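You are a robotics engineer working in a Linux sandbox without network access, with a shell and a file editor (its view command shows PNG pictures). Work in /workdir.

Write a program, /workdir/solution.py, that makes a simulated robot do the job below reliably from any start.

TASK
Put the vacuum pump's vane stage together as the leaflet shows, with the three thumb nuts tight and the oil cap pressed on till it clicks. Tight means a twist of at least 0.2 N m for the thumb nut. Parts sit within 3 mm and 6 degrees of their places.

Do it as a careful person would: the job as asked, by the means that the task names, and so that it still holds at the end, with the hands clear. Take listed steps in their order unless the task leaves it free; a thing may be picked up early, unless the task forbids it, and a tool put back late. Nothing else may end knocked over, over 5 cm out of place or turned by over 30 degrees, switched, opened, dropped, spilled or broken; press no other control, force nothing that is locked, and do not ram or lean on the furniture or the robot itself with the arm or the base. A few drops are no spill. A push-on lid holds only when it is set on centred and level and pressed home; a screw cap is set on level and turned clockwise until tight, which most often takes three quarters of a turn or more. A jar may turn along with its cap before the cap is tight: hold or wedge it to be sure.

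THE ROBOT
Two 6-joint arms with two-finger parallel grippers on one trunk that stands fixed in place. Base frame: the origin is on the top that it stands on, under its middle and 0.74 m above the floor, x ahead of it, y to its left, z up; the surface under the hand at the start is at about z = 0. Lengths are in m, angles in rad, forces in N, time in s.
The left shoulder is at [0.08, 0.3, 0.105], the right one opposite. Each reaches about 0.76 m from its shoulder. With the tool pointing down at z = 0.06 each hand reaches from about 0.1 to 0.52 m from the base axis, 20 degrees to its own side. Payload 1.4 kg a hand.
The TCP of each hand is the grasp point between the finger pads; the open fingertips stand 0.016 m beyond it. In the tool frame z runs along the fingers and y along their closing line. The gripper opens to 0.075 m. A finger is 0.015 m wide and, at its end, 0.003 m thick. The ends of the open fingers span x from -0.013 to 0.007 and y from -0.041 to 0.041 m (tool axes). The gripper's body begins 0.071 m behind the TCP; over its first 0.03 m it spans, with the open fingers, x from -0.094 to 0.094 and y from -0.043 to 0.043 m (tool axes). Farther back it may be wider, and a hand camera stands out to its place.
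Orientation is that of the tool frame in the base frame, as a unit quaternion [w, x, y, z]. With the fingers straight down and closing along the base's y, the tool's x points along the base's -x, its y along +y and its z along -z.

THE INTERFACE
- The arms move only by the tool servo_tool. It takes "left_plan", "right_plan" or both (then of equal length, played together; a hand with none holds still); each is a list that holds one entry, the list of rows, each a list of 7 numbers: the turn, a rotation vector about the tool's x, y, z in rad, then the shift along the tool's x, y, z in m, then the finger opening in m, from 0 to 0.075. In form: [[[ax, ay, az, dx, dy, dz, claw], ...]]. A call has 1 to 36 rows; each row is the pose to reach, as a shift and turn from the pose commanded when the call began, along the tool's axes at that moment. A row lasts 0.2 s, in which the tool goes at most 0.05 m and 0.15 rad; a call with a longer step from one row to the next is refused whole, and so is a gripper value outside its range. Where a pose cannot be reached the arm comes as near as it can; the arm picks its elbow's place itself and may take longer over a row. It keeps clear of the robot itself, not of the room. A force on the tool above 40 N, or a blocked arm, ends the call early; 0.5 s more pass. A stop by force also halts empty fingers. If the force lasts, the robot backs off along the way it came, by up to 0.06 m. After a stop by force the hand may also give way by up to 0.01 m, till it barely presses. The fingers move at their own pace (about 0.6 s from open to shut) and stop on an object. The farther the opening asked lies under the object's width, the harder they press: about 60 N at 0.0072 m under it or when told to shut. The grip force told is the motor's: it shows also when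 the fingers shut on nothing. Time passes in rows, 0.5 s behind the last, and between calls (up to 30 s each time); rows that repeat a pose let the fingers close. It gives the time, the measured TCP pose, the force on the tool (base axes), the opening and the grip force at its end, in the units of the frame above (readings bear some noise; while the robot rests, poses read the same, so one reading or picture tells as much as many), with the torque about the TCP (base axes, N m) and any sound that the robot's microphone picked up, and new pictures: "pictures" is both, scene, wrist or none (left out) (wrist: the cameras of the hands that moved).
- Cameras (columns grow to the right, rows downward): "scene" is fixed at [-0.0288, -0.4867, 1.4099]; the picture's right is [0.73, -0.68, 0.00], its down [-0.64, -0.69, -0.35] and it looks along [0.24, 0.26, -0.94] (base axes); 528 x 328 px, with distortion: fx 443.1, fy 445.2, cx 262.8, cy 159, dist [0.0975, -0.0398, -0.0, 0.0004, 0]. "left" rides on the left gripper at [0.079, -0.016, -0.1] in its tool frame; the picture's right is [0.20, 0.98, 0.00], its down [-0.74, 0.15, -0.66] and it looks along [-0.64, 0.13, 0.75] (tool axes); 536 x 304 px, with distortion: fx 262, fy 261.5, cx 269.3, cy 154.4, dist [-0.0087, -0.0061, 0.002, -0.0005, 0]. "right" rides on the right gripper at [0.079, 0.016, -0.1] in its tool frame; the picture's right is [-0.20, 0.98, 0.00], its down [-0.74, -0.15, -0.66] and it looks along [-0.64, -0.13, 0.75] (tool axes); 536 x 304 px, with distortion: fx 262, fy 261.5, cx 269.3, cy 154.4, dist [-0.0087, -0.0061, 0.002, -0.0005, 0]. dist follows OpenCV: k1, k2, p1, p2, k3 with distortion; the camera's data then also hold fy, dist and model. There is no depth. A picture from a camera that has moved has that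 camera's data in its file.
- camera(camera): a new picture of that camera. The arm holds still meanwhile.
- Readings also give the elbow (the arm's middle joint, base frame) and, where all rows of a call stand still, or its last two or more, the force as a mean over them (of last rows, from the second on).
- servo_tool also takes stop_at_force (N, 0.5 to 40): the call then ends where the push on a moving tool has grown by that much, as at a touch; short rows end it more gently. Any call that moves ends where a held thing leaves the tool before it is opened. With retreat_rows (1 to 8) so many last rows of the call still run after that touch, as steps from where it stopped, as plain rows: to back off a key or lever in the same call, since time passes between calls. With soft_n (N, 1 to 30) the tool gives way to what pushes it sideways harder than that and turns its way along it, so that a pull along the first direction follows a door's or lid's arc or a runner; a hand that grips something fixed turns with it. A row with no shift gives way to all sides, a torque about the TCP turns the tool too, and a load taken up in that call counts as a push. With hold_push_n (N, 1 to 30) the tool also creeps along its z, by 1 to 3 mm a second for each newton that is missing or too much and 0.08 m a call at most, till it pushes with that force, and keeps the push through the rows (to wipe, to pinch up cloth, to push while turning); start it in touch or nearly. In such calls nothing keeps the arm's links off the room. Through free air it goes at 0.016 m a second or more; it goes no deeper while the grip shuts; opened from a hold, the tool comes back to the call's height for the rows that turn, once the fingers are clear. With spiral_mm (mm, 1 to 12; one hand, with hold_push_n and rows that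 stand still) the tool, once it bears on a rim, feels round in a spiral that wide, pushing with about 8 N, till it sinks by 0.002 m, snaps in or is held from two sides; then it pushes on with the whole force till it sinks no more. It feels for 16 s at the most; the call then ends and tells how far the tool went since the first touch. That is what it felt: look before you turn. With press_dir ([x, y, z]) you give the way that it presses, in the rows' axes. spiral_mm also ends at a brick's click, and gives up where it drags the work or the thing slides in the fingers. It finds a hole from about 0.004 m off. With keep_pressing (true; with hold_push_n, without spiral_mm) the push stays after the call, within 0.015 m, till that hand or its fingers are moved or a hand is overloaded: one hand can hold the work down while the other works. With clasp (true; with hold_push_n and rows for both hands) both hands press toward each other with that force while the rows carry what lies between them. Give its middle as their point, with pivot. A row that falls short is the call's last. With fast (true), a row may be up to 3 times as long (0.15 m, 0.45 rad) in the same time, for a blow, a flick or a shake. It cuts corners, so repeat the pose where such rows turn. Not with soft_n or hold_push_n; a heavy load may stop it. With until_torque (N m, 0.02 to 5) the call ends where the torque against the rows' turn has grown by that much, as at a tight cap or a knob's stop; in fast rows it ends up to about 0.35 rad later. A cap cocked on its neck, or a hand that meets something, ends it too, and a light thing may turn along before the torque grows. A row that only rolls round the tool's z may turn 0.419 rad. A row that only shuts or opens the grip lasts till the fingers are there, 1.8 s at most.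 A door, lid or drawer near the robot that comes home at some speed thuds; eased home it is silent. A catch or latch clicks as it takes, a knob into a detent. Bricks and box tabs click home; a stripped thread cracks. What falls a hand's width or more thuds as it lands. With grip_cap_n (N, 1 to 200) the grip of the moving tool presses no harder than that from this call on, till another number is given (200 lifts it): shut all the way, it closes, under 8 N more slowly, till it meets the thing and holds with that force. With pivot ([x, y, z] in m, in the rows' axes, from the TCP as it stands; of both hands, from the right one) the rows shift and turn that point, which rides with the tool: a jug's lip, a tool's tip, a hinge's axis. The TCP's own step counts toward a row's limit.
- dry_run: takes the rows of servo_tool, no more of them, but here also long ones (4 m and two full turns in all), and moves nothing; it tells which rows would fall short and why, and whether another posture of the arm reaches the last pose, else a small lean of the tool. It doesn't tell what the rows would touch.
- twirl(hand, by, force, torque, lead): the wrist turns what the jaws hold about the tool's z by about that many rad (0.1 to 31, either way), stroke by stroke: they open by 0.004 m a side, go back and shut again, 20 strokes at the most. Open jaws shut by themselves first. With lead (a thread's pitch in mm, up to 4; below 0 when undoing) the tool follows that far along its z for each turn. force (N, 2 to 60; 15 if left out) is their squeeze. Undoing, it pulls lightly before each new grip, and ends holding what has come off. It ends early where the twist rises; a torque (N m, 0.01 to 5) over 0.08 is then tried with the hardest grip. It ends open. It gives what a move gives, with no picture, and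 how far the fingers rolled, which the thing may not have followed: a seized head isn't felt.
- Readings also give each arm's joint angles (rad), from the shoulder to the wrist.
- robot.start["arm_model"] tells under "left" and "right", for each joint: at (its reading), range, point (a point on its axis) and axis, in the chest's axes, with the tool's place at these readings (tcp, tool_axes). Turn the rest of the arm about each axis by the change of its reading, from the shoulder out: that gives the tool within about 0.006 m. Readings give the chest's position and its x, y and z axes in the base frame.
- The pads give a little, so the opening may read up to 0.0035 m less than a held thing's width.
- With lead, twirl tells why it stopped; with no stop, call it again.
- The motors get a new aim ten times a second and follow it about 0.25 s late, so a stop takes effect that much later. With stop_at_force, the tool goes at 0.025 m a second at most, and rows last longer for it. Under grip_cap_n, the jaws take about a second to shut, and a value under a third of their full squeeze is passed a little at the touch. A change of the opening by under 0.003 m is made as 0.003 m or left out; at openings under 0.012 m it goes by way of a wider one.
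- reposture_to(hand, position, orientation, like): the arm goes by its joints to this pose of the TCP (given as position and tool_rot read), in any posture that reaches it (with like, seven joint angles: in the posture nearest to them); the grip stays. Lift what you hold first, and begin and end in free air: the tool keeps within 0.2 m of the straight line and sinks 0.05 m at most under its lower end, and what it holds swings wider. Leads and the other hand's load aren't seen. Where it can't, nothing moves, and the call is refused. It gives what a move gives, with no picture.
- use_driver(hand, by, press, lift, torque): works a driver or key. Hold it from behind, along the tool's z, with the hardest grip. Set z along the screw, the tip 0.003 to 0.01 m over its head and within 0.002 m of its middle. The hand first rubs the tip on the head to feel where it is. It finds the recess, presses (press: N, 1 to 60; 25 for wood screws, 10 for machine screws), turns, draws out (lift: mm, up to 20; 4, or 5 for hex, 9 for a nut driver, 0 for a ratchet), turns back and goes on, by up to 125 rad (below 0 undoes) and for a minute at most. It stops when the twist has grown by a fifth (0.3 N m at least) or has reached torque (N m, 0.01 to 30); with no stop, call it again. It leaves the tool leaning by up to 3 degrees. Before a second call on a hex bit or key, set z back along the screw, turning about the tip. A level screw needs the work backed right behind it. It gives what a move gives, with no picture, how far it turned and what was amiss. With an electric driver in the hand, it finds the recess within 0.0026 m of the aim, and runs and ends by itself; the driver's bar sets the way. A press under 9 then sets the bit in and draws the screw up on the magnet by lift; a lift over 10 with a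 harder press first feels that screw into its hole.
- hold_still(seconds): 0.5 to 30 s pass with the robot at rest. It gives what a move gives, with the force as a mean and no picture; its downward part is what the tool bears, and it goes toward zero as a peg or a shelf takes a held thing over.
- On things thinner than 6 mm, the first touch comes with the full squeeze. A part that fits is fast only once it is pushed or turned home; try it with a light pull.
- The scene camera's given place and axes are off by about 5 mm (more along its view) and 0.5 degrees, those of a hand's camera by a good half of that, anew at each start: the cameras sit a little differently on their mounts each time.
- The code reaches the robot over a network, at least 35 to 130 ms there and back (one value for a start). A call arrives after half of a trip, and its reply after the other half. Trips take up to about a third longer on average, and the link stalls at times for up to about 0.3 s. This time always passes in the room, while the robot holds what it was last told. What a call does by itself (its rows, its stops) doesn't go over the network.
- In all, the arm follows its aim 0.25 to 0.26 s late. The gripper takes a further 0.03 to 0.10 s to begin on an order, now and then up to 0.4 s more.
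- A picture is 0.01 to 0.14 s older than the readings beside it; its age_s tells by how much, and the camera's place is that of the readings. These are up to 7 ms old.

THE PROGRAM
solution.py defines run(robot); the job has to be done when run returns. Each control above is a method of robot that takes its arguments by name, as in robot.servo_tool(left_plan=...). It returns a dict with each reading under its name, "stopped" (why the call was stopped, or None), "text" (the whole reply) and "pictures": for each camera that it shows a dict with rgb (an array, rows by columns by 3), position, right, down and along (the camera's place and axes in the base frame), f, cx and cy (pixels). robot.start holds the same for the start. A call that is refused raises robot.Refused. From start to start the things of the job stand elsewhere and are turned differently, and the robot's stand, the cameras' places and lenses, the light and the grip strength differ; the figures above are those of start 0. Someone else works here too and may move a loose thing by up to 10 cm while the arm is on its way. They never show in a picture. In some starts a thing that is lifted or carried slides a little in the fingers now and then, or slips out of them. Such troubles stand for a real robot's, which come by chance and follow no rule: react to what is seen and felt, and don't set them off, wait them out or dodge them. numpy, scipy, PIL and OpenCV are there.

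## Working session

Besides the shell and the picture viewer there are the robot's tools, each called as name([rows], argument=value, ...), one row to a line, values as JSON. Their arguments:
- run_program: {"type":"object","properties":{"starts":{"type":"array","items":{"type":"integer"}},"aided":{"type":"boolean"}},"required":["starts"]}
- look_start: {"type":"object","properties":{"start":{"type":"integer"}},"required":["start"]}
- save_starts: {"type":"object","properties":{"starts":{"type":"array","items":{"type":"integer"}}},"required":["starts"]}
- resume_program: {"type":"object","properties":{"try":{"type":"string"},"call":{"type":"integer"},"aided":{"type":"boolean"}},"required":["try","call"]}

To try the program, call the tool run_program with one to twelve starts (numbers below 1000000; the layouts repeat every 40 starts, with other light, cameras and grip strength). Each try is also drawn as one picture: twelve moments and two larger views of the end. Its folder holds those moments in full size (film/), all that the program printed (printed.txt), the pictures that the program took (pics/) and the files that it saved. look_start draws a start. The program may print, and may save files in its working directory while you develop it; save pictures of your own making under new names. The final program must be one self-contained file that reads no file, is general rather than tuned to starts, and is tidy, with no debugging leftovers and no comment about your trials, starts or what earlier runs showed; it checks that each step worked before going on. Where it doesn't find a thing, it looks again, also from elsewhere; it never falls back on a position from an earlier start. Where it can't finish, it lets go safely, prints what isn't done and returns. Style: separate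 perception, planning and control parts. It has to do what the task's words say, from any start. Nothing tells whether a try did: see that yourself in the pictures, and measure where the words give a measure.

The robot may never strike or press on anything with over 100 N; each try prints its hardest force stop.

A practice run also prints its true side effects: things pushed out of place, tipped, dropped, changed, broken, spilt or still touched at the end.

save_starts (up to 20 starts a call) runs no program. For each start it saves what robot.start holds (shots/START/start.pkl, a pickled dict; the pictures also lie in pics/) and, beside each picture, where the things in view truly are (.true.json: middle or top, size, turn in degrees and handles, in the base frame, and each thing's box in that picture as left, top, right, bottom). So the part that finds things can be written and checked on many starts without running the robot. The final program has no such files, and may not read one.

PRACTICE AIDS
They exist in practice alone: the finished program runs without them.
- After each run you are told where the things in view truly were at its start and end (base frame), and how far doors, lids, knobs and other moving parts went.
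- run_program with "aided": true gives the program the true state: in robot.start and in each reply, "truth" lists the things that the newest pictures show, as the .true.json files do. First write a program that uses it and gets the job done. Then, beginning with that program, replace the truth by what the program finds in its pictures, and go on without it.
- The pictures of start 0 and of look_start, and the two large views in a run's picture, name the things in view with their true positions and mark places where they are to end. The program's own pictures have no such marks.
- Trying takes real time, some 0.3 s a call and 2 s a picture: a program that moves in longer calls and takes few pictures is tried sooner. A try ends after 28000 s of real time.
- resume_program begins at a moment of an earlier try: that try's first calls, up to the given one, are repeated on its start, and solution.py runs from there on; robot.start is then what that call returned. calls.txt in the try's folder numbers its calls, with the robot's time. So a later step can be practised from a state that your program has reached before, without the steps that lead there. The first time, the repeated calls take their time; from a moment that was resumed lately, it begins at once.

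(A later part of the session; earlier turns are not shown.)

```bash
cd /workdir && sed -n 300,332p src/30_perception.py; cat src/50_planning.py
```

```text
    def surprise(self, prior, cov):
        """How badly this disagrees with a prior pose of the spread cov (a chi-square)."""
        miss = untwist(inverse(prior) @ self.T)
        return miss @ np.linalg.solve(np.eye(6) + self.information @ cov, self.information @ miss)


def fit_shape(picture, shape, prior, cov, blockers=()):
    """Fits a shape to a picture near its expected pose in the camera; None if it is out of sight."""
    outline = Outline(picture, shape, prior, blockers)
    if outline.length < 24:
        return None
    tries = [outline.refine(T, prior, cov, (3, 2)) for T in outline.search(prior, cov)]
    best = max(tries, key=lambda t: t.support - t.surprise(prior, cov) / outline.length)
    outline = Outline(picture, shape, best.T, blockers)
    return outline.refine(best.T, prior, cov, (2, 1.5, 1.5)) if outline.length >= 24 else None


def room_in_view(points):
    """How far points (in the frame of a hand's camera) lie inside the part of its view that the
    shut fingers leave free."""
    x, y, z = np.moveaxis(points, -1, 0)
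    past_fingers = np.maximum(0.85 * abs(x) - 0.53 * (y + 0.2 * z), -y - 0.2 * z)
    return np.minimum.reduce([z - abs(x), y + 0.58 * z, 0.4 * z - y, past_fingers])


def scan(picture, camera, shape, rest, places, yaws, count):
    """The few placements of a resting shape that lay its upper edges best on edges of the picture."""
    eye = apply(inverse(rest), 10 * Z[None])[0]
    points, tangents = shape.edges(eye)
    upper = np.flatnonzero(~shape.hides(points + 3 * MM * unit(eye), eye, 0.1 * MM))
    upper = upper[np.argsort(np.arange(len(upper)) * 0.618 % 1)]
    into, turns = inverse(camera), spin(Z, yaws) @ rest
    offsets = (apply(turns, points[upper]) @ into[:3, :3].T).astype(np.float32)
# ======================================================================================
# Planning: free space, routes, and the choice of arm and grip
# ======================================================================================

def stand_shape():
    """The camera mast and the feet of both arms."""
    s = Shape()
    s.cylinder(0, 0, 55, 0, 30)
    s.cylinder(0, 0, 28, 0, 700)
    for y in (-300, 300):
        s.cylinder(60, y, 44, 0, 60)
        s.cylinder(60, y, 58, 60, 150)
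    return s.finish()


STAND = stand_shape()
PARKED = np.array([-0.8, -0.25, 1.55, 1.4, np.pi / 2, 0])
HAND_BULK = np.array([[0, 0, -0.03], [-0.04, 0, -0.09], [0.04, 0, -0.09]])
EASY_LOW = np.maximum(JOINT_LOW, [-2.3, -0.5, 0.55, -2, 0.5, -3])
NATURAL_DOWN = unit(np.array([0.176, 0, 1]))  # in the tool frame, as the hand works best leaning a little
APPROACH = 0.03  # the height from which the fingers come down on a thing


class Seat:
    """A place for a thing, in the frame of the thing that takes it. Heights count from that place: the
    thing meets the first rim at mouth, and the fingers let go at release. push is in N."""

    def __init__(self, kind, parent, local, mouth=0.0, release=0.0, push=0.0):
        self.kind, self.parent, self.local, self.push = kind, parent, local, push
        self.mouth, self.release, self.entry = mouth * MM, release * MM, (mouth + 16) * MM
        self.thing, self.done = None, False

    def pose(self, height=0.0):
        return shift(0, 0, height) @ (np.eye(4) if self.parent is None else self.parent.pose()) @ self.local

    def offset(self, thing):
        """The turn and shift from the seat to the thing along the base's axes, less the turn that a round
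        thing doesn't show."""
        T = inverse(self.pose()) @ thing.pose()
        return np.kron(np.eye(2), self.pose()[:3, :3]) @ untwist(T @ spin(Z, -yaw_of(T)) if thing.kind.round else T)


def ease(q):
    """Like joint_margin, but it also keeps the arm from folding onto itself or stretching straight."""
    return np.minimum(joint_margin(q), np.nan_to_num((q - EASY_LOW).min(-1), nan=-1.0))


def is_parked(hand):
    return abs(hand.q - PARKED).max() < 0.1


def between(waypoints, step=0.03):
    """Joint vectors along straight lines through the waypoints, the first one included."""
    parts = [np.asarray(waypoints[:1])]
    for a, b in zip(waypoints, waypoints[1:]):
        parts.append(np.linspace(a, b, int(abs((b - a) * [1, 1, 1, 0.7, 0.6, 0.4]).max() / step) + 2)[1:])
    return np.concatenate(parts)


class Planner:
    def __init__(self, world):
        self.world, self.random = world, np.random.default_rng(0)

    @staticmethod
    def link_spheres(points):
        """Spheres along the upper arm, the forearm and the wrist."""
        centres = [points[..., a, :] + t * (points[..., a + 1, :] - points[..., a, :])
                   for a, ts in ((1, (0.25, 0.5, 0.75, 1)), (2, (0.25, 0.5, 0.75, 1)), (3, (1,))) for t in ts]
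        return np.stack(centres, -2), np.full(len(centres), 0.045)

    def spheres(self, hand, q, gap, ignore):
        """For a stack of joint vectors: centres and radii of the hand with its load, and of the links."""
        T, points, _ = hand.chain.links(q + hand.error(q))
        spheres = hand_spheres(gap)
        if hand.held is not None and hand.held is not ignore:
            skin = apply(hand.held.local, hand.held.shape.skin)
            spheres = np.r_[spheres, np.c_[skin, np.zeros(len(skin))]]
        return apply(T, spheres[:, :3]), spheres[:, 3], *self.link_spheres(points)

    def elbow_room(self, hand, q, gap, ignore=None):
        """The least distance of the hand from its own upper arm, and of both from the stand."""
        own, radii, links, _ = self.spheres(hand, q, gap, ignore)
        return np.minimum.reduce([(norm(own[:, :, None] - links[:, None, :3]) - radii[:, None] - 0.03).min((1, 2)),
                                  (STAND.distance(own) - radii).min(1), STAND.solids[1].distance(links).min(1) - 0.045])

    def clearance(self, hand, q, gap, ignore=None, alone=False, table=True):
        """The least distance of the arm and its load from the table, the things and the other arm."""
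        own, radii, links, link_radii = self.spheres(hand, q, gap, ignore)
        centres, radii = np.concatenate([own, links[:, 3:]], 1), np.r_[radii, link_radii[3:]]
        least = (centres[..., 2] - radii).min(1) if table else np.ones(len(q))
        for other in () if alone else set(self.world.hands.values()) - {hand}:
            T_other, points, _ = other.chain.links(other.q)
            bulk = np.r_[self.link_spheres(points)[0], apply(T_other, HAND_BULK)]
            least = np.minimum(least, (norm(centres[:, :, None] - bulk) - radii[:, None] - 0.075).min((1, 2)))
        for thing in self.world.things:
            if thing is not hand.held and thing is not ignore:
                local = apply(inverse(thing.pose()), centres)
                near = norm(local - thing.shape.middle) - radii < thing.shape.radius + 0.03
                if near.any():
                    distance = np.ones(near.shape)
                    distance[near] = thing.shape.distance(local[near])
                    least = np.minimum(least, (distance - radii).min(1))
        return least

    @staticmethod
    def raised(hand, q, height):
        """The joints with the tool lifted by shoulder and elbow alone."""
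        q = q.copy()
        for _ in range(4):
            J = hand.chain.jacobian(q, hand.chain.tool(q)[:3, 3])[3:, 1:3]
            q[1:3] += np.linalg.solve(J.T @ J + 1e-3 * np.eye(2), J.T @ Z * height / 4)
        return np.clip(q, EASY_LOW + 0.03, JOINT_HIGH - 0.03)

    def is_free(self, hand, path, gap, care):
        """Whether the path keeps its distance from all else, or near its ends no less than there."""
        tcp = hand.chain.tool(path)[:, :3, 3]
        leeway = [0.2 * care * np.maximum(norm(tcp - tcp[k]) - 0.03, 0) - 0.002 / care for k in (0, -1)]
        for measure, wanted in ((self.elbow_room, 0.03), (self.clearance, 0.014)):
            room = measure(hand, path, gap)
            if (room < np.minimum(care * wanted, np.minimum(room[0] + leeway[0], room[-1] + leeway[1]))).any():
                return False
        return True

    def route(self, hand, goal, gap):
        """A free path of joint vectors from where the arm is to the goal."""
        ways = [[self.raised(hand, hand.q + share * (goal - hand.q), h) for h in (0.03, 0.06, 0.1, 0.15)] for share in (0, 0.5, 1)]
        detours = [[]] + [[via] for via in ways[0] + ways[1] + ways[2]] + [[a, b] for a in ways[0] + ways[1] for b in ways[2]]
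        detours.sort(key=lambda vias: len(between([hand.q, *vias, goal])))
        for _ in range(60):
            via = self.raised(hand, (hand.q + goal) / 2 + self.random.normal(0, [0.4, 0.4, 0.3, 0.4, 0.2, 0.6]), 0.12)
            detours.append([ways[0][1]] * self.random.integers(2) + [via] + [ways[2][1]] * self.random.integers(2))
        for care, vias in itertools.product((1.0, 0.5), detours):
            path = between([hand.q, *vias, goal])
            if self.is_free(hand, path, gap, care):
                return path
        raise Trouble("there is no free way for the arm")

    def cost(self, hand, tools, rises, gap, ignore, least=0.0008):
        """How awkward each tool pose is, if the tool also has to reach the rises straight above it."""
        q = np.array([hand.joints_for(shift(0, 0, rise) @ tools) for rise in rises])
        margin, lean = ease(q).min(0), angle_between(tools[..., :3, :3] @ NATURAL_DOWN, -Z)
        cost, usable = np.full(margin.shape, np.inf), (margin > 0.07) & (lean < 58 * DEG)
        if usable.any():
            room = self.clearance(hand, q[0][usable], gap, ignore, alone=True)
            elbow_room = self.elbow_room(hand, q[0][usable], gap, ignore)
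            cost[usable] = np.where((room > least) & (elbow_room > least - 0.015),
                                    30 * np.maximum(0.25 - margin[usable], 0) ** 2 + 2000 * np.maximum(0.04 - elbow_room, 0) ** 2
                                    + 0.004 / (np.clip(room, 0, 0.012) + 0.001) + lean[usable] ** 2, np.inf)
        return cost

    def grip_costs(self, hand, thing, seat=None):
        """The cost of each grip on a thing, where it is or in a seat. Rows: its turns; columns: its grips."""
        kind, cost = thing.kind, thing.kind.costs / 2
        T, rise, play = (seat.pose(seat.release), seat.entry - seat.release, 0.005) if seat else (thing.pose(), APPROACH, 0.007)
        if seat is None and hand in thing.barred:
            cost[thing.barred[hand]] = np.inf
        for width in np.unique(kind.widths):
            same = kind.widths == width
            cost[same] += self.cost(hand, T @ kind.grips[same], (0, rise), width + play, thing)
        return cost.reshape(len(kind.turns), -1)

    def opening(self, hand, thing, k):
        """How wide to open the fingers for a grip: as wide as leaves them room."""
        q, gaps = hand.joints_for(thing.pose() @ thing.kind.grips[k:k + 1]), thing.kind.widths[k] + np.arange(0.007, 0.0161, 0.003)
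        room = [self.clearance(hand, q, gap, thing, alone=True, table=False)[0] for gap in gaps]
        return min(gaps[np.minimum(room, (gaps - thing.kind.widths[k]) / 2).argmax()], 0.075)

    def grips(self, things, seat):
        """The ways to carry one of the things to a seat in one grip, best first: (thing, hand, grip index)."""
        options = []
        for hand in self.world.hands.values():
            picking = np.array([self.grip_costs(hand, thing) for thing in things])
            if np.isfinite(picking).any():
                cost = (picking + self.grip_costs(hand, things[0], seat).min(0)).reshape(len(things), -1)
                options += [(cost[i, k], things[i], hand, k) for i, k in np.argwhere(np.isfinite(cost))]
        return [option[1:] for option in sorted(options, key=lambda option: option[0])]

    def free_places(self, thing, near):
        """Places on the table with room for a thing, in the order of their detour on its way to a point."""
        places = np.mgrid[0.2:0.48:0.03, -0.5:0.51:0.03, 0:1].reshape(3, -1).T
        room = np.minimum(STAND.distance(places + 0.003 * Z), self.world.distance(places + 0.003 * Z, but=thing))
        places = places[room > thing.shape.radius + 0.03]
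        return places[np.argsort(norm(places - thing.middle()) + norm(places - near))]

    def spare_seat(self, thing, seat):
        """A free place on the table, standing or lying, that the thing can be brought to and from which it
        gets to its seat with the least fuss."""
        def holds(where):
            return np.concatenate([self.grip_costs(hand, thing, where).min(0) for hand in self.world.hands.values()])
        kind, held = thing.kind, isinstance(thing.parent, Hand)
        spares = [Seat(kind, None, shift(place) @ spin(Z, self.random.uniform(0, 2 * np.pi)) @ rest)
                  for place in self.free_places(thing, (seat or thing).pose()[:3, 3])[:80:2] for rest in kind.rests[:2]]
        there = np.array([holds(spare) for spare in spares])
        onward, transfer = (there + (holds(seat) if seat else 0)).min(1), (there[:, None] + there).min(2)
        for _ in range(2):
            onward = np.minimum(onward, (transfer + onward).min(1) + 3)
        total = onward + (0 if held else (there + holds(None)).min(1))
        for k in np.argsort(total)[:np.isfinite(total).sum()]:
            if not held or self.best_turn(thing.parent, spares[k]) is not None:
                return spares[k]
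        thing.barred = {}
        raise Trouble("there is no way to grip it")

    def fingertips_on(self, hand, thing):
        """The pose in the thing at which the shut fingertips touch the highest place of its top."""
        crown = thing.kind.crowns[apply(thing.pose(), thing.kind.crowns)[:, 2].argmax()]
        cost = self.cost(hand, thing.pose() @ shift(crown + 0.002 * Z) @ FINGERTIPS, (0, APPROACH), 0.0, thing, -0.002)
        if np.isinf(cost.min()):
            raise Trouble("the fingertips cannot get on top of it")
        return shift(crown) @ FINGERTIPS[(cost + abs(FINGERTIPS[:, 2, 0])).argmin()]

    def viewpoint(self, hand, point, distance, unlike=()):
        """A tool pose from which the camera sees a point well, and from another side than before."""
        tools = (spin(Z, ALL_ROUND * DEG)[:, None] @ spin(Y, -np.array(PITCHES) * DEG) @ DOWN).reshape(-1, 4, 4)
        ray = hand.camera.local[:3, :3] @ unit(np.array([0, -0.28, 1]))
        tools[:, :3, 3] = point - tools[:, :3, :3] @ (hand.camera.local[:3, 3] + distance * ray)
        rays = tools[:, :3, :3] @ ray
        cost = self.cost(hand, tools, (0,), 0.075, None, 0.035) + 2 * angle_between(rays, -Z) ** 2
        cost += 0.1 * np.nan_to_num(abs(hand.joints_for(tools) - hand.q).max(1))
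        for eye in unlike:
            cost += 3 * np.exp(-(angle_between(rays, point - eye) / 0.4) ** 2)
        return tools[cost.argmin()] if np.isfinite(cost.min()) else None

    def stroke(self, nut, seat):
        """A hand, and a long clockwise run of grips on a nut that it can sweep through, in the seat's frame."""
        options = []
        for grips, hand in itertools.product(NUT_SWEEPS, self.world.hands.values()):
            free = self.cost(hand, seat.pose() @ grips, (0, APPROACH), NUT_OPENING, nut, 0.003) < 2.5
            run = max(np.split(grips, np.flatnonzero(~free)), key=len)[1:]
            options.append((hand, run[max(0, len(run) - 36) // 2:][:36]))
        hand, run = max(options, key=lambda option: min(len(option[1]), 30) - is_parked(option[0]))
        if len(run) < 6:
            raise Trouble("the fingers have no room to turn it")
        return hand, run

    def best_turn(self, hand, seat):
        """The turn in the seat that suits the hand that holds the thing; None if it is out of reach."""
        thing = hand.held
        tools = seat.pose(seat.release) @ thing.kind.turns @ inverse(thing.local)
        cost = self.cost(hand, tools, (0, seat.entry - seat.release), hand.gap + 0.005, thing, least=-0.002)
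        return thing.kind.turns[cost.argmin()] if np.isfinite(cost.min()) else None


class Lookout:
    """Chooses from where to look for things: high postures in which the camera looks nearly straight down."""

    def __init__(self, world, planner):
        self.world, self.planner = world, planner
        cells = np.mgrid[0:0.7:0.025, -0.8:0.81:0.025, 0.02:0.03].reshape(3, -1).T
        reach = np.min([norm(cells - hand.chain.base) for hand in world.hands.values()], axis=0)
        self.cells = cells[(reach < 0.68) & (STAND.distance(cells) > 0.02)]
        hand = world.hands["left"]
        q = planner.random.uniform([-1.9, -0.4, 1.0, 0.9, 0.7, -1.95], [0.9, 0.4, 2.0, 1.45, 2.4, 1.95], (30000, 6))
        tool = hand.chain.tool(q)
        self.postures = q[(abs(tool[:, 2, 3] - 0.32) < 0.05) & (tool[:, 1, 3] > 0.02)
                          & ((tool @ hand.camera.local)[:, 2, 2] < -0.85)][:400]

    def expectation(self, near=None):
        """How likely each cell is to hold a missing thing: close to where it was, or among the others."""
        known = [thing.pose()[:2, 3] for thing in self.world.things if thing.parent is None]
        middle = np.mean([(0.3, 0.0)] * 2 + known, axis=0)
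        likely = np.exp(-0.5 * norm((self.cells[:, :2] - middle) / [0.3, 0.4]) ** 2)
        return likely if near is None else likely + 200 * np.exp(-0.5 * (norm(self.cells - near) / 0.08) ** 2)

    def coverage(self, hand, q, kinds):
        """For each kind, posture and cell: how well a thing that stands there would show, from 0 to 1."""
        cameras = hand.pose_at(q) @ hand.camera.local
        seen = (self.cells - cameras[:, None, :3, 3]) @ cameras[:, :3, :3]
        room, sharpness = room_in_view(seen), np.clip((0.66 - norm(seen)) / 0.16, 0, 1)
        return np.array([np.clip((room - min(kind.shape.radius, 0.07)) / 0.04 + 0.3, 0, 1) * sharpness for kind in kinds])

    def next_view(self, kinds, wanted):
        """The hand and posture that show most of the wanted cells for the least travel."""
        options = []
        for hand in self.world.hands.values():
            gain = np.einsum("kpc,kc->p", self.coverage(hand, self.postures, kinds), wanted)
            gain *= np.minimum(self.planner.clearance(hand, self.postures, 0.0, alone=True),
                               self.planner.elbow_room(hand, self.postures, 0.0)) > 0.04
            gain /= 1 + 0.06 * abs(self.postures - hand.q).max(1) + 0.3 * is_parked(hand)
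            options.append((gain.max(), hand, self.postures[gain.argmax()]))
        return max(options, key=lambda option: option[0])[1:]
```

```bash
cd /workdir && cat src/60_control.py
```

```text
# ======================================================================================
# Control: moving one arm against the friction of its joints
# ======================================================================================

def read_pose(reply, name):
    w, x, y, z = reply[name + "_tool_rot"]
    return pose(Rotation.from_quat([x, y, z, w]).as_matrix(), reply[name + "_position"])


def read_joints(reply, hand):
    """The joint readings, sharpened by the tool's pose, which is told with more digits."""
    q = np.array(reply[hand.name + "_joint angles"])[[0, 1, 3, 4, 5, 6]]
    T, told = hand.chain.tool(q), read_pose(reply, hand.name)
    miss = np.r_[untwist(told @ inverse(T))[:3], told[:3, 3] - T[:3, 3]]
    J, weight = hand.chain.jacobian(q, T[:3, 3]), np.repeat([8e-4, 1e-4], 3) ** -2
    return q + np.linalg.solve(J.T @ (J * weight[:, None]) + np.eye(6) / 7e-4 ** 2, J.T @ (weight * miss))


STIFFNESS = np.array([80.0, 80, 80, 10, 10, 10])  # of the joints, in N m per rad
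SCATTER = np.array([2.1, 3.6, 4.2, 3.3, 2.3, 2.8]) * 1e-3  # of where they come to rest


class Lag:
    """A joint stops short of its aim by its friction, and droops under weight. This learns by how
    much, with a small Kalman filter for each joint."""

    def __init__(self, hand):
        self.hand = hand
        # Columns: friction, its growth with reach, droop, its growth with reach and with the load.
        self.terms = MM * np.array([[10, 0, 0, 0, 0], [20, 60, -2, -10, -120], [21, 20, -4, -30, -120],
                                    [24, 0, 0, 0, -980], [22, 0, 0, 0, -980], [18, 0, 0, 0, -980]])
        sigma = abs(self.terms) * 0.25 + MM * np.array([1, 15, 3, 25, 0])
        self.cov = sigma[:, :, None] ** 2 * np.eye(5)

    def causes(self, q, heading):
        own, load = self.hand.levers(q)
        own = own - [0, 0.25, 0.25, 0, 0, 0]
        return np.stack(np.broadcast_arrays(heading, heading * own, 1, own, load), -1)

    def aim(self, q, heading=0.0):
        """The aim that brings the joints to q, each coming from the side that its heading tells."""
        return q + (self.causes(q, heading) * self.terms).sum(-1)

    def learn(self, miss, heading, driven, scatter):
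        self.cov[:, [0, 2], [0, 2]] += 0.0005 ** 2
        for j, causes in zip(np.flatnonzero(driven), self.causes(self.hand.q, heading)[driven]):
            gain = self.cov[j] @ causes / (causes @ self.cov[j] @ causes + scatter ** 2 + 0.1 * miss[j] ** 2)
            self.terms[j] -= gain * miss[j]
            self.cov[j] -= np.outer(gain, causes @ self.cov[j])


class Arm:
    """Turns joint paths into rows for one arm, and passes what it is told on to the world."""

    def __init__(self, robot, world, hand):
        self.robot, self.world, self.hand, self.name = robot, world, hand, hand.name
        self.lag, self.command, self.opening, self.clicked = Lag(hand), None, 0.075, False
        self.take(robot.start)

    def take(self, reply):
        """Passes a reply's readings and pictures on to the world."""
        self.reply = reply
        self.clicked |= any(sound in str(reply.get("heard")) for sound in ("snap", "click"))
        for hand in self.world.hands.values():
            hand.moved_to(read_joints(reply, hand))
            hand.gap = reply[hand.name + "_finger_gap"]
        if reply.get("stopped") or any("out of reach" in key for key in reply):
            self.command = None
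        if self.hand.held is not None and (self.hand.gap < 0.5 * self.hand.held_gap or "left the tool" in str(reply["stopped"])):
            self.world.lose(self.hand.held)
            raise Slip("it slipped out of the fingers")
        if reply is not self.robot.start and self.name in (reply.get("pictures") or {}):
            self.world.look(self.hand, reply["pictures"][self.name])

    def anchor(self):
        """Makes the commanded pose, which the rows count from, a known one."""
        T = self.hand.chain.tool(self.lag.aim(self.hand.q))
        x, y, z, w = Rotation.from_matrix(T[:3, :3]).as_quat().tolist()
        with contextlib.suppress(self.robot.Refused):
            self.take(self.robot.reposture_to(hand=self.name, position=T[:3, 3].tolist(), orientation=[w, x, y, z]))
        self.command = T

    def send(self, aims, look=False, openings=None, **options):
        """Runs through the joint aims, one row each, with more rows where a step is too long."""
        if self.command is None:
            self.anchor()
        chain = self.hand.chain
        openings = np.broadcast_to(self.opening if openings is None else openings, len(aims))
        rows, last = [], self.command
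        for T, opening in zip(chain.tool(np.asarray(aims)), openings):
            step = untwist(inverse(last) @ T)
            count = int(max(norm(step[:3]) / 0.148, norm(step[3:]) / 0.049)) + 1
            rows += [(last @ twist(step * k / count), float(opening)) for k in range(1, count + 1)]
            last = T
        self.opening = float(openings[-1])
        while rows and self.command is not None:
            now, rows = rows[:36], rows[36:]
            plan = [[*untwist(inverse(self.command) @ T).tolist(), opening] for T, opening in now]
            self.command = now[-1][0]
            self.take(self.robot.servo_tool(**{self.name + "_plan": [plan]}, **options,
                                            pictures="wrist" if look and not rows else "none"))
        return self.command is not None

    def paced(self, path, stride):
        """The path cut into rows of even length that start and end gently."""
        T = self.hand.chain.tool(path)
        turn = np.arccos(np.clip((np.einsum("nij,nij->n", T[1:, :3, :3], T[:-1, :3, :3]) - 1) / 2, -1, 1))
        along = np.r_[0, np.cumsum(np.maximum(norm(np.diff(T[:, :3, 3], axis=0)) / stride, turn / 0.125))]
        marks = np.cumsum(np.r_[0.5, np.ones(max(0, int(np.ceil(along[-1] - 1)))), 0.5])
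        return np.array([np.interp(marks / marks[-1] * along[-1], along, joint) for joint in path.T]).T

    def follow(self, path, stride=0.04, look=False, learn=True, **options):
        """Follows a path of joint vectors that begins where the arm is."""
        start = self.hand.q
        marks = self.paced(np.asarray(path), stride)
        steps = np.diff(marks, axis=0, prepend=start[None])
        heading = np.clip(steps / 0.0008, -1, 1)
        aims = self.lag.aim(np.r_[[start], marks, marks[-1:], marks[-1:]], np.r_[heading[:1], heading, heading[-1:], 0 * heading[:1]])
        done = self.send(np.clip(aims, JOINT_LOW + 0.003, JOINT_HIGH - 0.003), look, **options)
        trace("follow", self, start, marks, aims, learn)
        miss = self.hand.q - marks[-1]
        far = abs(marks[-1] - start).max() > 0.4
        if done and learn:
            driven = (abs(heading[-1]) == 1) & (abs(marks[-1] - start) > 0.004) & (abs(miss) < 0.02)
            self.lag.learn(miss, heading[-1], driven, 0.01 if far else 0.004)
        if far or learn and abs(miss).max() > 0.015:
            self.command = None
        return done

    def line_to(self, tool):
        """The path that takes the true tool straight to a pose."""
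        start = self.hand.pose()
        step = untwist(inverse(start) @ tool)
        count = int(max(norm(step[:3]) / 0.1, norm(step[3:]) / 0.01)) + 1
        path = self.hand.joints_for(np.array([start @ twist(step * k / count) for k in range(1, count + 1)]))
        if joint_margin(path).min() < -0.04:
            raise Trouble("the arm cannot reach that pose")
        return np.r_[[self.hand.q], path]

    def move(self, tool, stride=0.012, **options):
        return self.follow(self.line_to(tool), stride, **options)

    def nudge(self, tool, point, tolerance, **options):
        """Corrects a small miss of a point that rides with the tool. Each joint that moves comes to
        rest a little at random, so only those move that are worth it."""
        hand = self.hand
        change = tool @ inverse(hand.pose())
        miss = np.r_[untwist(change)[:3], apply(change, point[None])[0] - point] / tolerance
        if norm(miss) > 6:
            return self.move(tool, **options)
        J = hand.chain.jacobian(hand.q + hand.error(hand.q), point) / tolerance[:, None]
        choices = []
        for moving in itertools.product((0, 1), repeat=6):
            A = J * moving
            step = np.linalg.solve(A.T @ A + np.eye(6) / 0.05 ** 2, A.T @ miss)
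            outside = max(0.0, -joint_margin(hand.q + step))
            choices.append((np.sum((A @ step - miss) ** 2) + np.sum((A * SCATTER) ** 2) + 1e3 * outside, step))
        return self.follow([hand.q, hand.q + min(choices[1:], key=lambda choice: choice[0])[1]], **options)

    def rise(self, height, **options):
        return self.move(shift(0, 0, height) @ self.hand.pose(), **options)

    def can_follow(self, path, opening):
        """Asks the robot whether it would let the arm go along a path."""
        if self.command is None:
            self.anchor()
        tools = self.hand.chain.tool(self.lag.aim(path[np.linspace(0, len(path) - 1, min(len(path), 36)).astype(int)]))
        plan = [[*untwist(inverse(self.command) @ T).tolist(), float(opening)] for T in tools]
        return "fall short" not in self.robot.dry_run(**{self.name + "_plan": [plan]})["text"]

    def press(self, force, look=True):
        """Pushes straight down with a force, or as much of it as the wrist bears, by aiming each joint
        past its place. Then it lets up again."""
        hand = self.hand
        torque = hand.chain.jacobian(hand.q + hand.error(hand.q), hand.pose()[:3, 3])[5] * -force
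        torque *= min(1.0, 0.33 / abs(torque / STIFFNESS).max())
        shares = np.r_[np.linspace(0, 1, 7)[1:], 1, 1, 1][:, None]
        self.send(self.lag.aim(hand.q + shares * torque / STIFFNESS, np.clip(torque, -1, 1)))
        pressed = self.reply
        self.rest(rows=2, look=look)
        return pressed

    def wring(self, path, torque, briskly):
        """Turns what the fingers hold clockwise along a path: briskly till it gets stiff, then in ever
        smaller steps till it withstands a torque at rest. Returns the most that it withstood."""
        hand, withstood = self.hand, [0.0]
        if briskly and self.follow(path, learn=False, until_torque=0.35):
            return 0.0
        fine = np.insert(path, range(1, len(path)), (path[1:] + path[:-1]) / 2, axis=0)
        k = norm(fine - hand.q).argmin()
        while withstood[-1] < torque and k < len(fine) - 1:
            k = min(k + 1 + int(14 * (torque - withstood[-1])) * (len(withstood) > 1), len(fine) - 1)
            self.send([self.lag.aim(fine[k], np.clip((fine[k] - fine[k - 1]) / 0.002, -1, 1))] * 3)
            wound_up = yaw_of(hand.chain.tool(hand.q) @ inverse(hand.chain.tool(fine[k]))) * STIFFNESS[5]
            withstood.append(min(self.reply[self.name + "_ft_torque"][2], wound_up + 0.1))
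            trace("wring", k, self.reply[self.name + "_ft_torque"][2], round(wound_up, 2))
        return max(withstood)

    def is_gripping(self):
        return self.opening == 0 and self.hand.gap > 0.002

    def shut_on(self, width):
        self.rest(0.0, rows=4)
        trace("gap", self.hand.gap / MM, width / MM)
        if abs(self.hand.gap + MM - width) > 3 * MM:
            raise Trouble("the fingers missed it")

    def open_by(self, width):
        self.rest(min(self.hand.gap + width, 0.075), rows=3)

    def feel_in(self, force, radius):
        """Presses down and feels round in a spiral till the held thing sinks."""
        reply = self.robot.servo_tool(**{self.name + "_plan": [[[0.0] * 6 + [self.opening]] * 2]}, hold_push_n=force,
                                      spiral_mm=radius / MM, press_dir=(-self.hand.pose()[2, :3]).tolist(), pictures="wrist")
        self.command = None
        self.take(reply)

    def rest(self, opening=None, rows=1, look=False, **options):
        """Stays put, perhaps to move the fingers or to take a picture."""
        return self.send([self.lag.aim(self.hand.q)] * rows, look, opening, **options)
```

```bash
cd /workdir && cat src/70_job.py
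```

```text
# ======================================================================================
# The job
# ======================================================================================

PARTS = {PIN: 2, ROTOR: 1, RING: 1, VANE: 4, COVER: 1, NUT: 3, CAP: 1}
ON_THE_TABLE = {PUMP: 1, LEAFLET: 1, RING: 1, COVER: 1, VANE_RACK: 1, PIN_RACK: 1, ROTOR: 1, NUT: 3, CAP: 1}
PUSH_FIT = 27.0  # N, enough for the tightest dowel or cap
TIGHT = 0.2  # N m, the least twist of a nut
THREAD = 6.8 * 2 * np.pi  # the most that a nut turns before it is down
HOME = 0.002  # how far from its place a part may seem to be


class Job:
    def __init__(self, robot):
        self.world = World()
        self.planner = Planner(self.world)
        self.lookout = Lookout(self.world, self.planner)
        self.arms = {name: Arm(robot, self.world, hand) for name, hand in self.world.hands.items()}
        self.to_do = dict(PARTS)

    # ---- the steps of the leaflet

    def seats(self):
        """The seats in their order. The first two nuts come up again, to be tried once the third is down."""
        def at(x, y, z):
            return shift(x * MM, y * MM, z * MM)
        pump, = self.world.all(PUMP)
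        for x, y in DOWELS:
            yield Seat(PIN, pump, at(x, y, -12), mouth=12, push=PUSH_FIT)
        yield Seat(ROTOR, pump, at(*SHAFT, 0), mouth=24.5)
        yield Seat(RING, pump, at(0, 0, 0), mouth=STUD_MM, release=14)
        for quarter in spin(Z, np.arange(4) * np.pi / 2):
            yield Seat(VANE, self.world.all(ROTOR)[0], quarter @ at(18.5, 0, 0), mouth=STAGE_MM, release=15)
        yield Seat(COVER, pump, at(0, 0, STAGE_MM), mouth=STUD_MM - STAGE_MM)
        nuts = [Seat(NUT, pump, at(x, y, STAGE_MM + COVER_MM), mouth=14.5, release=7.5) for x, y in STUDS]
        yield from nuts + nuts[:2]
        yield Seat(CAP, self.world.all(COVER)[0], at(0, 0, 23.2), mouth=8, push=PUSH_FIT)

    def assemble(self):
        self.persist("table", self.survey)
        for seat in self.seats():
            self.complete(seat)

    def complete(self, seat):
        def step():
            if not seat.done:
                self.fill(seat)
            if seat.kind is NUT:
                self.screw_down(seat)
        self.persist(seat.kind.name, step, seat)
        self.to_do[seat.kind] -= not seat.done
        seat.done = True

    def persist(self, name, step, seat=None):
        """Repeats a step till it has worked, and backs off after each failure."""
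        for attempt in range(12):
            try:
                if attempt:
                    self.back_off(seat)
                return step()
            except Trouble as trouble:
                print(f"{name}: {trouble}")
                trace("TROUBLE", trouble)
        raise Impasse(f"{name}: giving up")

    def fill(self, seat):
        """Brings a part home in its seat, by way of free places on the table if one grip won't do. A part
        that an earlier attempt has left in the seat is checked once more before it is taken out."""
        if seat.thing in self.world.things and seat.thing.fitted:
            with contextlib.suppress(Trouble):
                seat.thing.seen = None
                return self.check(self.arm_near(seat.thing.middle()), seat)
        self.search(PARTS)
        for _ in range(3):
            if self.planner.grips(self.loose(seat), seat):
                break
            thing = self.planner.random.choice(self.loose(seat))
            spare = self.planner.spare_seat(thing, seat)
            spare.thing = thing
            self.set_down(self.pick(spare), spare)
        arm = self.pick(seat)
        self.present(arm, seat)
        seat.thing = arm.hand.held
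        with contextlib.suppress(Slip):  # so near to the seat, it may well have fallen in
            self.insert(arm, seat)
        self.release(arm, seat)
        self.check(arm, seat)

    def back_off(self, seat):
        """Gets the hands clear of the work, and puts down what they hold."""
        for arm in self.arms.values():
            if not is_parked(arm.hand):
                if arm.hand.held is None and arm.is_gripping():
                    arm.open_by(0.007)
                for _ in range(2):
                    with contextlib.suppress(Trouble):
                        arm.rise(APPROACH, learn=False)
                if arm.hand.held is not None:
                    self.set_down(arm, self.planner.spare_seat(arm.hand.held, seat))

    def finish(self):
        """Lets go, takes both hands away, and tells what is left undone."""
        for arm in self.arms.values():
            with contextlib.suppress(Trouble):
                if arm.hand.held is not None:
                    self.back_off(None)
                if not is_parked(arm.hand):
                    self.travel(arm, PARKED)
        undone = ", ".join(f"{count} x {kind.name}" for kind, count in self.to_do.items() if count)
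        print(f"Not done: {undone}." if undone else "The vane stage is together, the nuts are tight and the cap is on.")

    # ---- getting about

    def travel(self, arm, goal, opening=None, look=False):
        path = self.planner.route(arm.hand, goal, max(arm.hand.gap, opening or 0))
        if opening is not None:
            arm.opening = opening
        arm.follow(path, look=look)

    def use(self, hand):
        """The arm of a hand, once the other arm is out of its way."""
        for arm in self.arms.values():
            if arm.hand is not hand and not is_parked(arm.hand):
                self.travel(arm, PARKED)
        return self.arms[hand.name]

    def arm_near(self, point):
        return self.use(min(self.world.hands.values(), key=lambda hand: norm(point - hand.chain.base) + 0.1 * is_parked(hand)))

    def close_in(self, arm, frame, grip, tolerance):
        """Brings the tool to a pose in a frame, checking by sight."""
        hindered = 0
        for attempt in range(8):
            miss = untwist(inverse(arm.hand.pose()) @ frame.pose() @ grip)
            trace("at grip", miss[:3] / DEG, miss[3:] / MM)
            if norm(miss[3:]) < tolerance or attempt == 7 or hindered == 3:
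                break
            tool = frame.pose() @ grip
            hindered += not arm.nudge(tool, tool[:3, 3], spread(1.5, 1.5, 1, 1), look=True)
        if norm(miss[3:]) > tolerance + 0.0025:
            raise Trouble("the fingers do not get to it")

    # ---- finding things

    def survey(self):
        for arm in self.arms.values():
            arm.follow(between([arm.hand.q, self.planner.raised(arm.hand, arm.hand.q, 0.1), PARKED]), look=True)
        self.search(ON_THE_TABLE)

    def search(self, wanted):
        """Looks the table over, view by view, till so many things of each kind are known. How a lost
        thing lies is told only by a close look."""
        def missing():
            return [kind for kind, count in wanted.items() if len(self.world.all(kind)) < count]
        unseen, lost_near = {kind: 1.0 for kind in missing()}, self.world.lost_near
        if missing() and lost_near is not None:
            self.look_around(missing())
        for view in range(36):
            kinds = [kind for kind in missing() if kind is not LEAFLET or view < 8]
            if not kinds:
                return
            likely = self.lookout.expectation(lost_near)
            hand, posture = self.lookout.next_view(kinds, [likely * unseen[kind] for kind in kinds])
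            self.travel(self.use(hand), posture, 0.0, look=True)
            for kind, shown in zip(kinds, self.lookout.coverage(hand, hand.q[None], kinds)):
                unseen[kind] = unseen[kind] * (1 - 0.8 * shown[0])
                while kind in missing() and (thing := self.world.discover(kind)):
                    if lost_near is not None:
                        self.world.lose(thing)
                        self.look_around([kind])
                        break
        raise Impasse("found no " + ", no ".join(kind.name for kind in kinds))

    def look_around(self, kinds):
        """Looks from several sides at the place where a thing was lost, till one of the kinds shows."""
        point, eyes = self.world.lost_near, []
        arm = self.arm_near(point)
        while len(eyes) < 4 and self.look_at(arm, point, 0.25, eyes, 0.0) and not any(map(self.world.discover, kinds)):
            eyes.append(arm.hand.camera.pose()[:3, 3])

    def look_at(self, arm, point, distance, unlike, opening):
        """Takes a picture of a point from another side than some earlier ones, if the arm can."""
        tool = self.planner.viewpoint(arm.hand, point, distance, unlike)
        if tool is not None:
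            self.travel(arm, arm.hand.joints_for(tool), opening, look=True)
        return tool is not None

    def inspect(self, arm, thing, unlike=(), distance=0.2):
        """Takes a good look at a thing, and tells whether it shows."""
        return self.look_at(arm, thing.middle(), distance + 0.6 * thing.shape.radius, unlike, 0.075) and thing.seen

    def get_bearings(self, arm, thing, q):
        """Looks at a thing from a safe distance till the hand knows its way to a posture close to it."""
        hand, eyes = arm.hand, []
        while len(eyes) < 3 and hand.doubt(q, thing) > 4.5 * MM:
            trace("doubt", thing.name, hand.doubt(q, thing) / MM)
            self.inspect(arm, thing, eyes, 0.2 if eyes else 0.23)
            eyes.append(hand.camera.pose()[:3, 3])

    # ---- picking up

    def loose(self, seat):
        """The parts that may go to a seat: the one that is meant for it, else all that are in none."""
        return [seat.thing] if seat.thing in self.world.things else [t for t in self.world.all(seat.kind) if not t.fitted]

    def choose(self, seat):
        """The best grip that the robot lets an arm take: (arm, thing, grip index)."""
        for thing, hand, k in self.planner.grips(self.loose(seat), seat):
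            tool, opening = thing.pose() @ thing.kind.grips[k], self.planner.opening(hand, thing, k)
            way_down = hand.joints_for(np.array([shift(0, 0, z) @ tool for z in (APPROACH, 0.015, 0, -0.003)]))
            arm = self.use(hand)
            with contextlib.suppress(Trouble):
                if arm.can_follow(np.r_[self.planner.route(hand, way_down[0], opening), way_down], opening):
                    return arm, thing, k
            thing.bar(hand, k)
        raise Trouble("no grip on it is left to try")

    def reach_for(self, seat):
        """Brings open fingers over a thing for the seat, following it if it has been moved."""
        for _ in range(8):
            arm, thing, k = self.choose(seat)
            hand, grip = arm.hand, thing.kind.grips[k]
            planned = hand.joints_for(thing.pose() @ grip)
            trace("grip", thing.name, hand.name, "yaw", round(yaw_of(thing.pose() @ grip @ DOWN) / DEG), "pitch", round(np.arcsin(-(thing.pose() @ grip)[2, 0]) / DEG), round(np.arcsin(-grip[2, 0]) / DEG), round(thing.kind.widths[k] / MM))
            if seat.parent is not None:
                over_seat = hand.joints_for(seat.pose(seat.entry) @ thing.kind.turns @ grip)
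                self.get_bearings(arm, seat.parent, over_seat[ease(over_seat).argmax()])
            self.get_bearings(arm, thing, planned)
            if not abs(hand.joints_for(thing.pose() @ grip) - planned).max() < 0.04:
                continue
            before = thing.middle()
            self.travel(arm, hand.joints_for(shift(0, 0, APPROACH) @ thing.pose() @ grip), self.planner.opening(hand, thing, k), look=True)
            if not thing.seen and not self.inspect(arm, thing):
                trace("MOVED", thing.name)
                self.world.lose(thing)
                self.search(PARTS)
            elif norm(thing.middle() - before) < 0.008 and norm((hand.pose() - thing.pose() @ grip)[:3, 3]) < 2 * APPROACH:
                return arm, thing, k
            elif norm(thing.middle() - before) < 0.008:
                thing.bar(hand, k)
        raise Trouble("it is not where it seemed to be")

    def pick(self, seat):
        arm, thing, k = self.reach_for(seat)
        hand, grip = arm.hand, thing.kind.grips[k]
        thing.bar(hand, k)
        self.close_in(arm, thing, grip, 1.6 * MM)
        floor = thing.shape.lowest(thing.pose())
        if thing.middle()[2] - floor < 0.005:  # the fingertips have to go right down beside a flat thing
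            arm.rise(floor - apply(hand.pose(), FINGER_TIP)[:, 2].min() - 0.5 * MM, learn=False)
        arm.shut_on(thing.kind.widths[k])
        self.world.grasp(hand, thing, grip)
        arm.rise(APPROACH, look=True)
        trace("in hand", (untwist(thing.local @ grip) / np.repeat([DEG, MM], 3)))
        return arm

    # ---- putting in

    def carry(self, arm, seat, height, fine=False, **options):
        """Moves the held thing straight to a height over its seat. Returns how it lies to the seat."""
        thing, goal = arm.hand.held, seat.pose(height)
        if thing.kind.round:
            goal = goal @ spin(Z, yaw_of(inverse(goal) @ thing.pose()))
        if fine:
            turn = min(1.5, 0.035 / thing.shape.radius)
            arm.nudge(goal @ inverse(thing.local), thing.pose()[:3, 3], spread(turn, turn, 0.7, 1.5), look=True)
        else:
            arm.move(goal @ inverse(thing.local), look=True, **options)
        return self.report(thing, seat, f"at {height / MM:.0f}")

    def present(self, arm, seat):
        hand = arm.hand
        turn = self.planner.best_turn(hand, seat)
        if turn is None:
            raise Trouble("its place is out of reach")
        seat.local = seat.local @ turn
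        self.travel(arm, hand.joints_for(seat.pose(seat.entry) @ inverse(hand.held.local)), look=True)
        self.report(hand.held, seat, "presented")

    def line_up(self, arm, seat):
        """Brings the held thing just over the mouth of its seat."""
        offset = seat.offset(arm.hand.held)
        for _ in range(5):
            if offset[5] < seat.mouth + MM:
                arm.rise(seat.mouth + 0.006 - offset[5])
            offset = self.carry(arm, seat, seat.mouth + (0.004 if norm(offset[3:5]) < 0.006 else 0.01), fine=True)
            if norm(offset[3:5]) < 0.8 * MM and abs(offset[2]) * arm.hand.held.shape.radius < 0.6 * MM:
                return

    def insert(self, arm, seat):
        """Lowers the held thing through the mouth of its seat, by sight and then by feel."""
        thing, arm.clicked = arm.hand.held, False
        for _ in range(4):
            self.line_up(arm, seat)
            offset = self.carry(arm, seat, max(seat.mouth - 0.007, seat.release - 0.002), learn=False)
            if offset[5] > seat.mouth - 0.004:
                arm.feel_in(8, 0.004)
                offset = self.report(thing, seat, "spiral")
            if offset[5] < seat.mouth - 0.004:
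                break
            self.world.touch(thing, seat.pose(seat.mouth)[2, 3])
        else:
            raise Trouble("it does not go in")
        if offset[5] > seat.release + 0.003:
            offset = self.carry(arm, seat, seat.release, learn=False)
        if seat.push or offset[5] > seat.release + 0.003:
            arm.press(seat.push or 12)
            offset = self.report(thing, seat, "pressed")
        if offset[5] > seat.release + 0.004 and not seat.push:
            raise Trouble("it sticks on the way in")

    def release(self, arm, seat):
        """Lets go, and looks where the thing has come to rest. All but a nut or a push fit slide on down."""
        thing = seat.thing
        rest = np.clip(seat.offset(thing)[5], 0, seat.mouth - 0.004) * (1 if seat.kind is NUT or seat.push else 0.25)
        self.world.release(arm.hand, thing, seat.parent, seat.local @ shift(0, 0, rest), spread(1, 1, 0.6, 1 + seat.release / MM / 3))
        thing.fitted = True
        arm.open_by(0.007)
        arm.rise(APPROACH, look=True)
        self.report(thing, seat, f"left {thing.seen}")

    def set_down(self, arm, spare):
        """Leaves the held thing in a free place of the table."""
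        thing = arm.hand.held
        self.present(arm, spare)
        self.line_up(arm, spare)
        _, _, yaw, x, y, _ = self.carry(arm, spare, -0.002, learn=False)
        self.world.release(arm.hand, thing, None, shift(x, y, 0) @ spare.pose(), spread(0.05, 3 + abs(yaw) / DEG, 2, 0.2))
        arm.open_by(0.012)
        arm.rise(APPROACH, look=True)

    def check(self, arm, seat):
        """Makes sure that a thing is in its seat, and presses it home if it stands proud."""
        thing, eyes = seat.thing, []
        while not self.shows_in_seat(thing, seat):
            if len(eyes) == 2:
                self.world.lose(thing)
                raise Trouble("it is not in its place")
            self.inspect(arm, thing, eyes)
            eyes.append(arm.hand.camera.pose()[:3, 3])
        offset = seat.offset(thing)
        if norm(offset[3:5]) > 1.5 * HOME or norm(offset[:3]) > 5 * DEG:
            raise Trouble("it sits askew")
        if thing.kind is CAP and not arm.clicked:
            self.tamp(arm, thing, seat)
            if not arm.clicked:
                raise Trouble("it has not clicked")
        elif thing.kind is not NUT and offset[5] > HOME and self.tamp(arm, thing, seat) > HOME + 1.5 * MM:
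            raise Trouble("it does not go home")

    def shows_in_seat(self, thing, seat):
        """Whether the newest picture shows it. Of a vane that is home, only a brown patch in the slot shows."""
        if thing.kind is not VANE or thing.seen and seat.offset(thing)[5] > 0.007:
            return thing.seen
        thing.put(seat.parent, seat.local, spread(1, 1, 0.6, 0.5))
        return self.world.shows_colour(thing, VANE.crowns)

    def tamp(self, arm, thing, seat):
        """Presses on a thing with the shut fingertips. Returns the height over the seat at which they feel it."""
        hand = arm.hand
        tips = self.planner.fingertips_on(hand, thing)
        self.travel(arm, hand.joints_for(shift(0, 0, APPROACH) @ thing.pose() @ tips), 0.0, look=True)
        self.close_in(arm, thing, shift(0, 0, 0.004) @ tips, 1.5 * MM)
        arm.move(seat.pose() @ tips, learn=False)
        arm.press(seat.push or 10)
        height = (hand.pose() - seat.pose() @ tips)[2, 3]
        trace("tamped", height / MM)
        thing.put(seat.parent, seat.local @ shift(0, 0, max(height, 0.0)), spread(1, 1, 0.6, 1))
        arm.rise(APPROACH, look=True)
        return height

    # ---- the nuts

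    def screw_down(self, seat):
        """Turns a nut clockwise, stroke by stroke, till it is down and withstands twice the least twist,
        or till the fingers have slid round it for more than a turn under one and a half times that."""
        nut, slid = seat.thing, 0.0
        hand, grips = self.planner.stroke(nut, seat)
        arm, sweep, free_turn = self.use(hand), len(grips) * NUT_STEP, 0.0 if seat.done else THREAD
        self.get_bearings(arm, seat.parent, hand.joints_for(seat.pose() @ grips[0]))
        self.travel(arm, hand.joints_for(seat.pose(APPROACH) @ grips[0]), NUT_OPENING, look=True)
        for turned in np.arange(0, free_turn + 6 * np.pi, sweep):
            self.close_in(arm, seat, grips[0], 2.5 * MM)
            arm.shut_on(NUT.widths[0])
            path = np.r_[[hand.q], hand.joints_for(seat.pose() @ grips[1:])]
            withstood = arm.wring(path, 2.1 * TIGHT, briskly=turned < free_turn)
            slid += sweep * (withstood > 1.5 * TIGHT)
            arm.rest(NUT_OPENING, rows=3)
            self.world.belief.loosen(nut.slot, spread(0, 0, 0, 0.7))
            arm.follow(np.r_[[hand.q], path[norm(path - hand.q).argmin():0:-1], [hand.joints_for(seat.pose() @ grips[0])]], look=True)
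            if self.report(nut, seat, f"stroke {withstood:.2f}")[5] < HOME and (withstood >= 2.1 * TIGHT or slid > 3 * np.pi):
                arm.rise(APPROACH)
                return
        raise Trouble("it does not come tight")

    def report(self, thing, seat, what):
        e = seat.offset(thing)
        trace(what, (e[:3] / DEG).round(1), (e[3:] / MM).round(1))
        return e


def run(robot):
    job = Job(robot)
    try:
        job.assemble()
    except (Impasse, robot.Refused) as reason:
        print(reason)
    job.finish()
```

```bash
cd /workdir && python build.py full && cat dev/harness.py && cat dev/full.py && cat dev/rep && cat build.py
```

```text
import pickle as _pk, time as _time, traceback as _tb
np.set_printoptions(precision=2,suppress=True,linewidth=200)
class _Log:
    def __init__(s,name): s.f=open(name,'wb')
    def append(s,x): _pk.dump(x,s.f); s.f.flush()
LOG=_Log('calls.pkl'); EV=_Log('events.pkl'); _out=open('trace.txt','w'); NCALL=[0]
def say(*a):
    print(f'[{NCALL[0]}]',*a,file=_out,flush=True)
def trace(what,*a):
    if what=='sight':
        hand,thing,fit,T,cov=a
        if fit is not None:
            d=untwist(inverse(T)@fit.T)
            say(f'     see {thing.name[:9]:9s} sup {fit.support:.2f} len {fit.length:4.0f} chi {fit.surprise(T,cov):5.1f}',np.r_[d[:3]/DEG,d[3:]/MM].round(1))
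            EV.append(dict(ev='sight',n=NCALL[0],hand=hand.name,name=thing.name,prior=T,fit=fit.T,info=fit.information,support=fit.support,length=fit.length,q=hand.q,gap=hand.gap,load=hand.held.kind.weight if hand.held else 0,
                held=thing.parent is hand,idx=thing.slot[0],blockers=[(getattr(next((k for k in KINDS_() if k.shape is s),None),'name',None),P) for s,P in W[0].blockers(hand,thing)]))
    elif what=='follow':
        arm,start,marks,aims,learn=a
        EV.append(dict(ev='follow',n=NCALL[0],hand=arm.name,start=start,marks=marks,aims=aims,end=arm.hand.q,load=arm.hand.held.kind.weight if arm.hand.held else 0,learn=learn))
    else: say(what,*a)
def KINDS_(): return [v for v in globals().values() if isinstance(v,Kind)]
W=[None]
class Logged:
    def __init__(s,robot): s.robot=robot; s.start=robot.start; s.Refused=robot.Refused; LOG.append(('start',{'n0':0},robot.start))
    def __getattr__(s,name):
        def call(**k):
            t=_time.time()
            try: r=getattr(s.robot,name)(**k)
            except s.robot.Refused as e:
                LOG.append((name,k,str(e))); NCALL[0]+=1; say('REFUSED',name,e); raise
            LOG.append((name,k,r)); NCALL[0]+=1
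            if name=='dry_run': say('  dry',r['text'][:130]); NCALL[0]-=0; return r
            h=k.get('hand') or ('left' if 'left_plan' in k else 'right')
            known=('stopped','text','time_s','pictures','truth','chest position','chest axes')
            extra={a:b for a,b in r.items() if a not in known and not a.startswith(('left_','right_')) and 'joints allow' not in a}
            say(f"  {name} {h} rows {len(k.get(h+'_plan',[[]])[0])} t {r.get('time_s')} gap {r.get(h+'_finger_gap')} F {r.get(h+'_ft_force')} M {r.get(h+'_ft_torque')}",r.get('stopped') or '',extra or '')
            return r
        return call
def dump(): pass
def checkpoint(job):
    arms=list(job.arms.values()); keep=[(a.robot,a.reply) for a in arms]
    for a in arms: a.robot=None; a.reply=None
    pic=job.world.picture; job.world.picture=None
    class P(_pk.Pickler):
        def persistent_id(s,o):
            for n,v in globals().items():
                if isinstance(v,Kind) and (o is v or o is v.shape): return n+('' if o is v else '.shape')
                if isinstance(v,type) and o is v: return n
    P(open(f'cp{NCALL[0]}.pkl','wb')).dump(job)
    for a,(x,y) in zip(arms,keep): a.robot=x; a.reply=y
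    job.world.picture=pic; say('CHECKPOINT')
def restore(path,robot):
    class U(_pk.Unpickler):
        def persistent_load(s,n): return eval(n)
    job=U(open(path,'rb')).load(); W[0]=job.world
    for a in job.arms.values(): a.robot=robot; a.reply=robot.start
    NCALL[0]=int(path.split('cp')[-1].split('.')[0]); open('n0','w').write(str(NCALL[0])); return job
def tru(arm,name=None):
    return [(t['name'][-5:],[round(c*1e3) for c in t['centre']],t['yaw'],t['tilt']) for t in arm.reply.get('truth',[]) if (t['name'].endswith(name) if name else abs(t['centre'][0]-.3)<.06 and t['centre'][2]>.05)]

def dev_run(robot,resume=None,first=None):
    robot=Logged(robot)
    job=restore(resume,robot) if resume else Job(robot); W[0]=job.world
    try:
        if resume:
            job.world.lost_near=getattr(job.world,'lost_near',None)
            for h in job.world.hands.values(): h.held_gap=getattr(h,'held_gap',0)
            if not hasattr(job,'to_do'): job.to_do={k:n-sum(t.fitted for t in job.world.all(k)) for k,n in PARTS.items()}
        else: job.survey(); checkpoint(job)
        if first: first(job)
        skip={k:PARTS[k]-n for k,n in job.to_do.items()}
        for seat in job.seats():
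            if skip[seat.kind]: skip[seat.kind]-=1; continue
            job.complete(seat); say('DONE',seat.kind.name);  checkpoint(job); dump()
    except Exception: say(_tb.format_exc()); print(_tb.format_exc()[-150:])
    try:
        job.finish()
        if 'truth' in robot.start: robot.camera(camera='scene')
    except Exception: say(_tb.format_exc()); print(_tb.format_exc()[-150:])
    dump()
def dev_run(robot,resume=None,first=None,stop=None):
    robot=Logged(robot)
    job=restore(resume,robot) if resume else Job(robot); W[0]=job.world
    try:
        if not resume: job.log=[]; job.persist('table',job.survey); checkpoint(job)
        if first: first(job)
        for k,seat in enumerate(job.seats()):
            if k<len(job.log): seat.__dict__.update(job.log[k].__dict__); continue
            if stop and stop(job,seat): break
            job.complete(seat); job.log.append(seat); say('DONE',seat.kind.name);  checkpoint(job)
    except Exception: say(_tb.format_exc()); print(_tb.format_exc()[-150:])
    try:
        job.finish()
        if 'truth' in robot.start: robot.camera(camera='scene')
    except Exception: say(_tb.format_exc()); print(_tb.format_exc()[-150:])
run=dev_run
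#!/bin/bash
# usage: rep RUN  -- one-line summaries of all starts of a run
for d in $(ls -dv /workdir/runs/$(printf %03d $1)_start*); do
f=$d/trace.txt
echo "== ${d##*_} calls $(tail -1 $f | cut -d']' -f1 | tr -d '[') done $(grep -c DONE $f) spirals $(grep -c '] spiral' $f) tamps $(grep -c tamped $f) | $(grep -o 'stroke 0\.[2-9][0-9]' $f | cut -d' ' -f2 | tr '\n' ' ')"
grep -e TROUBLE -e MOVED -e Error -e REFUSED -e "heard" -e "stopped in" -e "out of reach" $f | grep -v -e "it sank" -e "torque grew" -e "'snap'" | sed -E 's/servo_tool (left|right) rows [0-9]+ t [0-9.]+//; s/M \[[^]]*\]//; s/  */ /g' | cut -c1-${COLS:-150} | head -${N:-12}
done
import glob,sys
src=[open(f).read().rstrip()+'\n' for f in sorted(glob.glob('/workdir/src/*.py'))]
code='\n\n'.join(src)
open('/workdir/dev/sol.py','w').write(code)
if len(sys.argv)>1:
    if sys.argv[1]=='clean': open('/workdir/solution.py','w').write(code)
    else: open('/workdir/solution.py','w').write(code+'\n\n'+''.join(open('/workdir/dev/'+f+'.py').read()+'\n' for f in ['harness']+sys.argv[1:] if f!='dev'))
```

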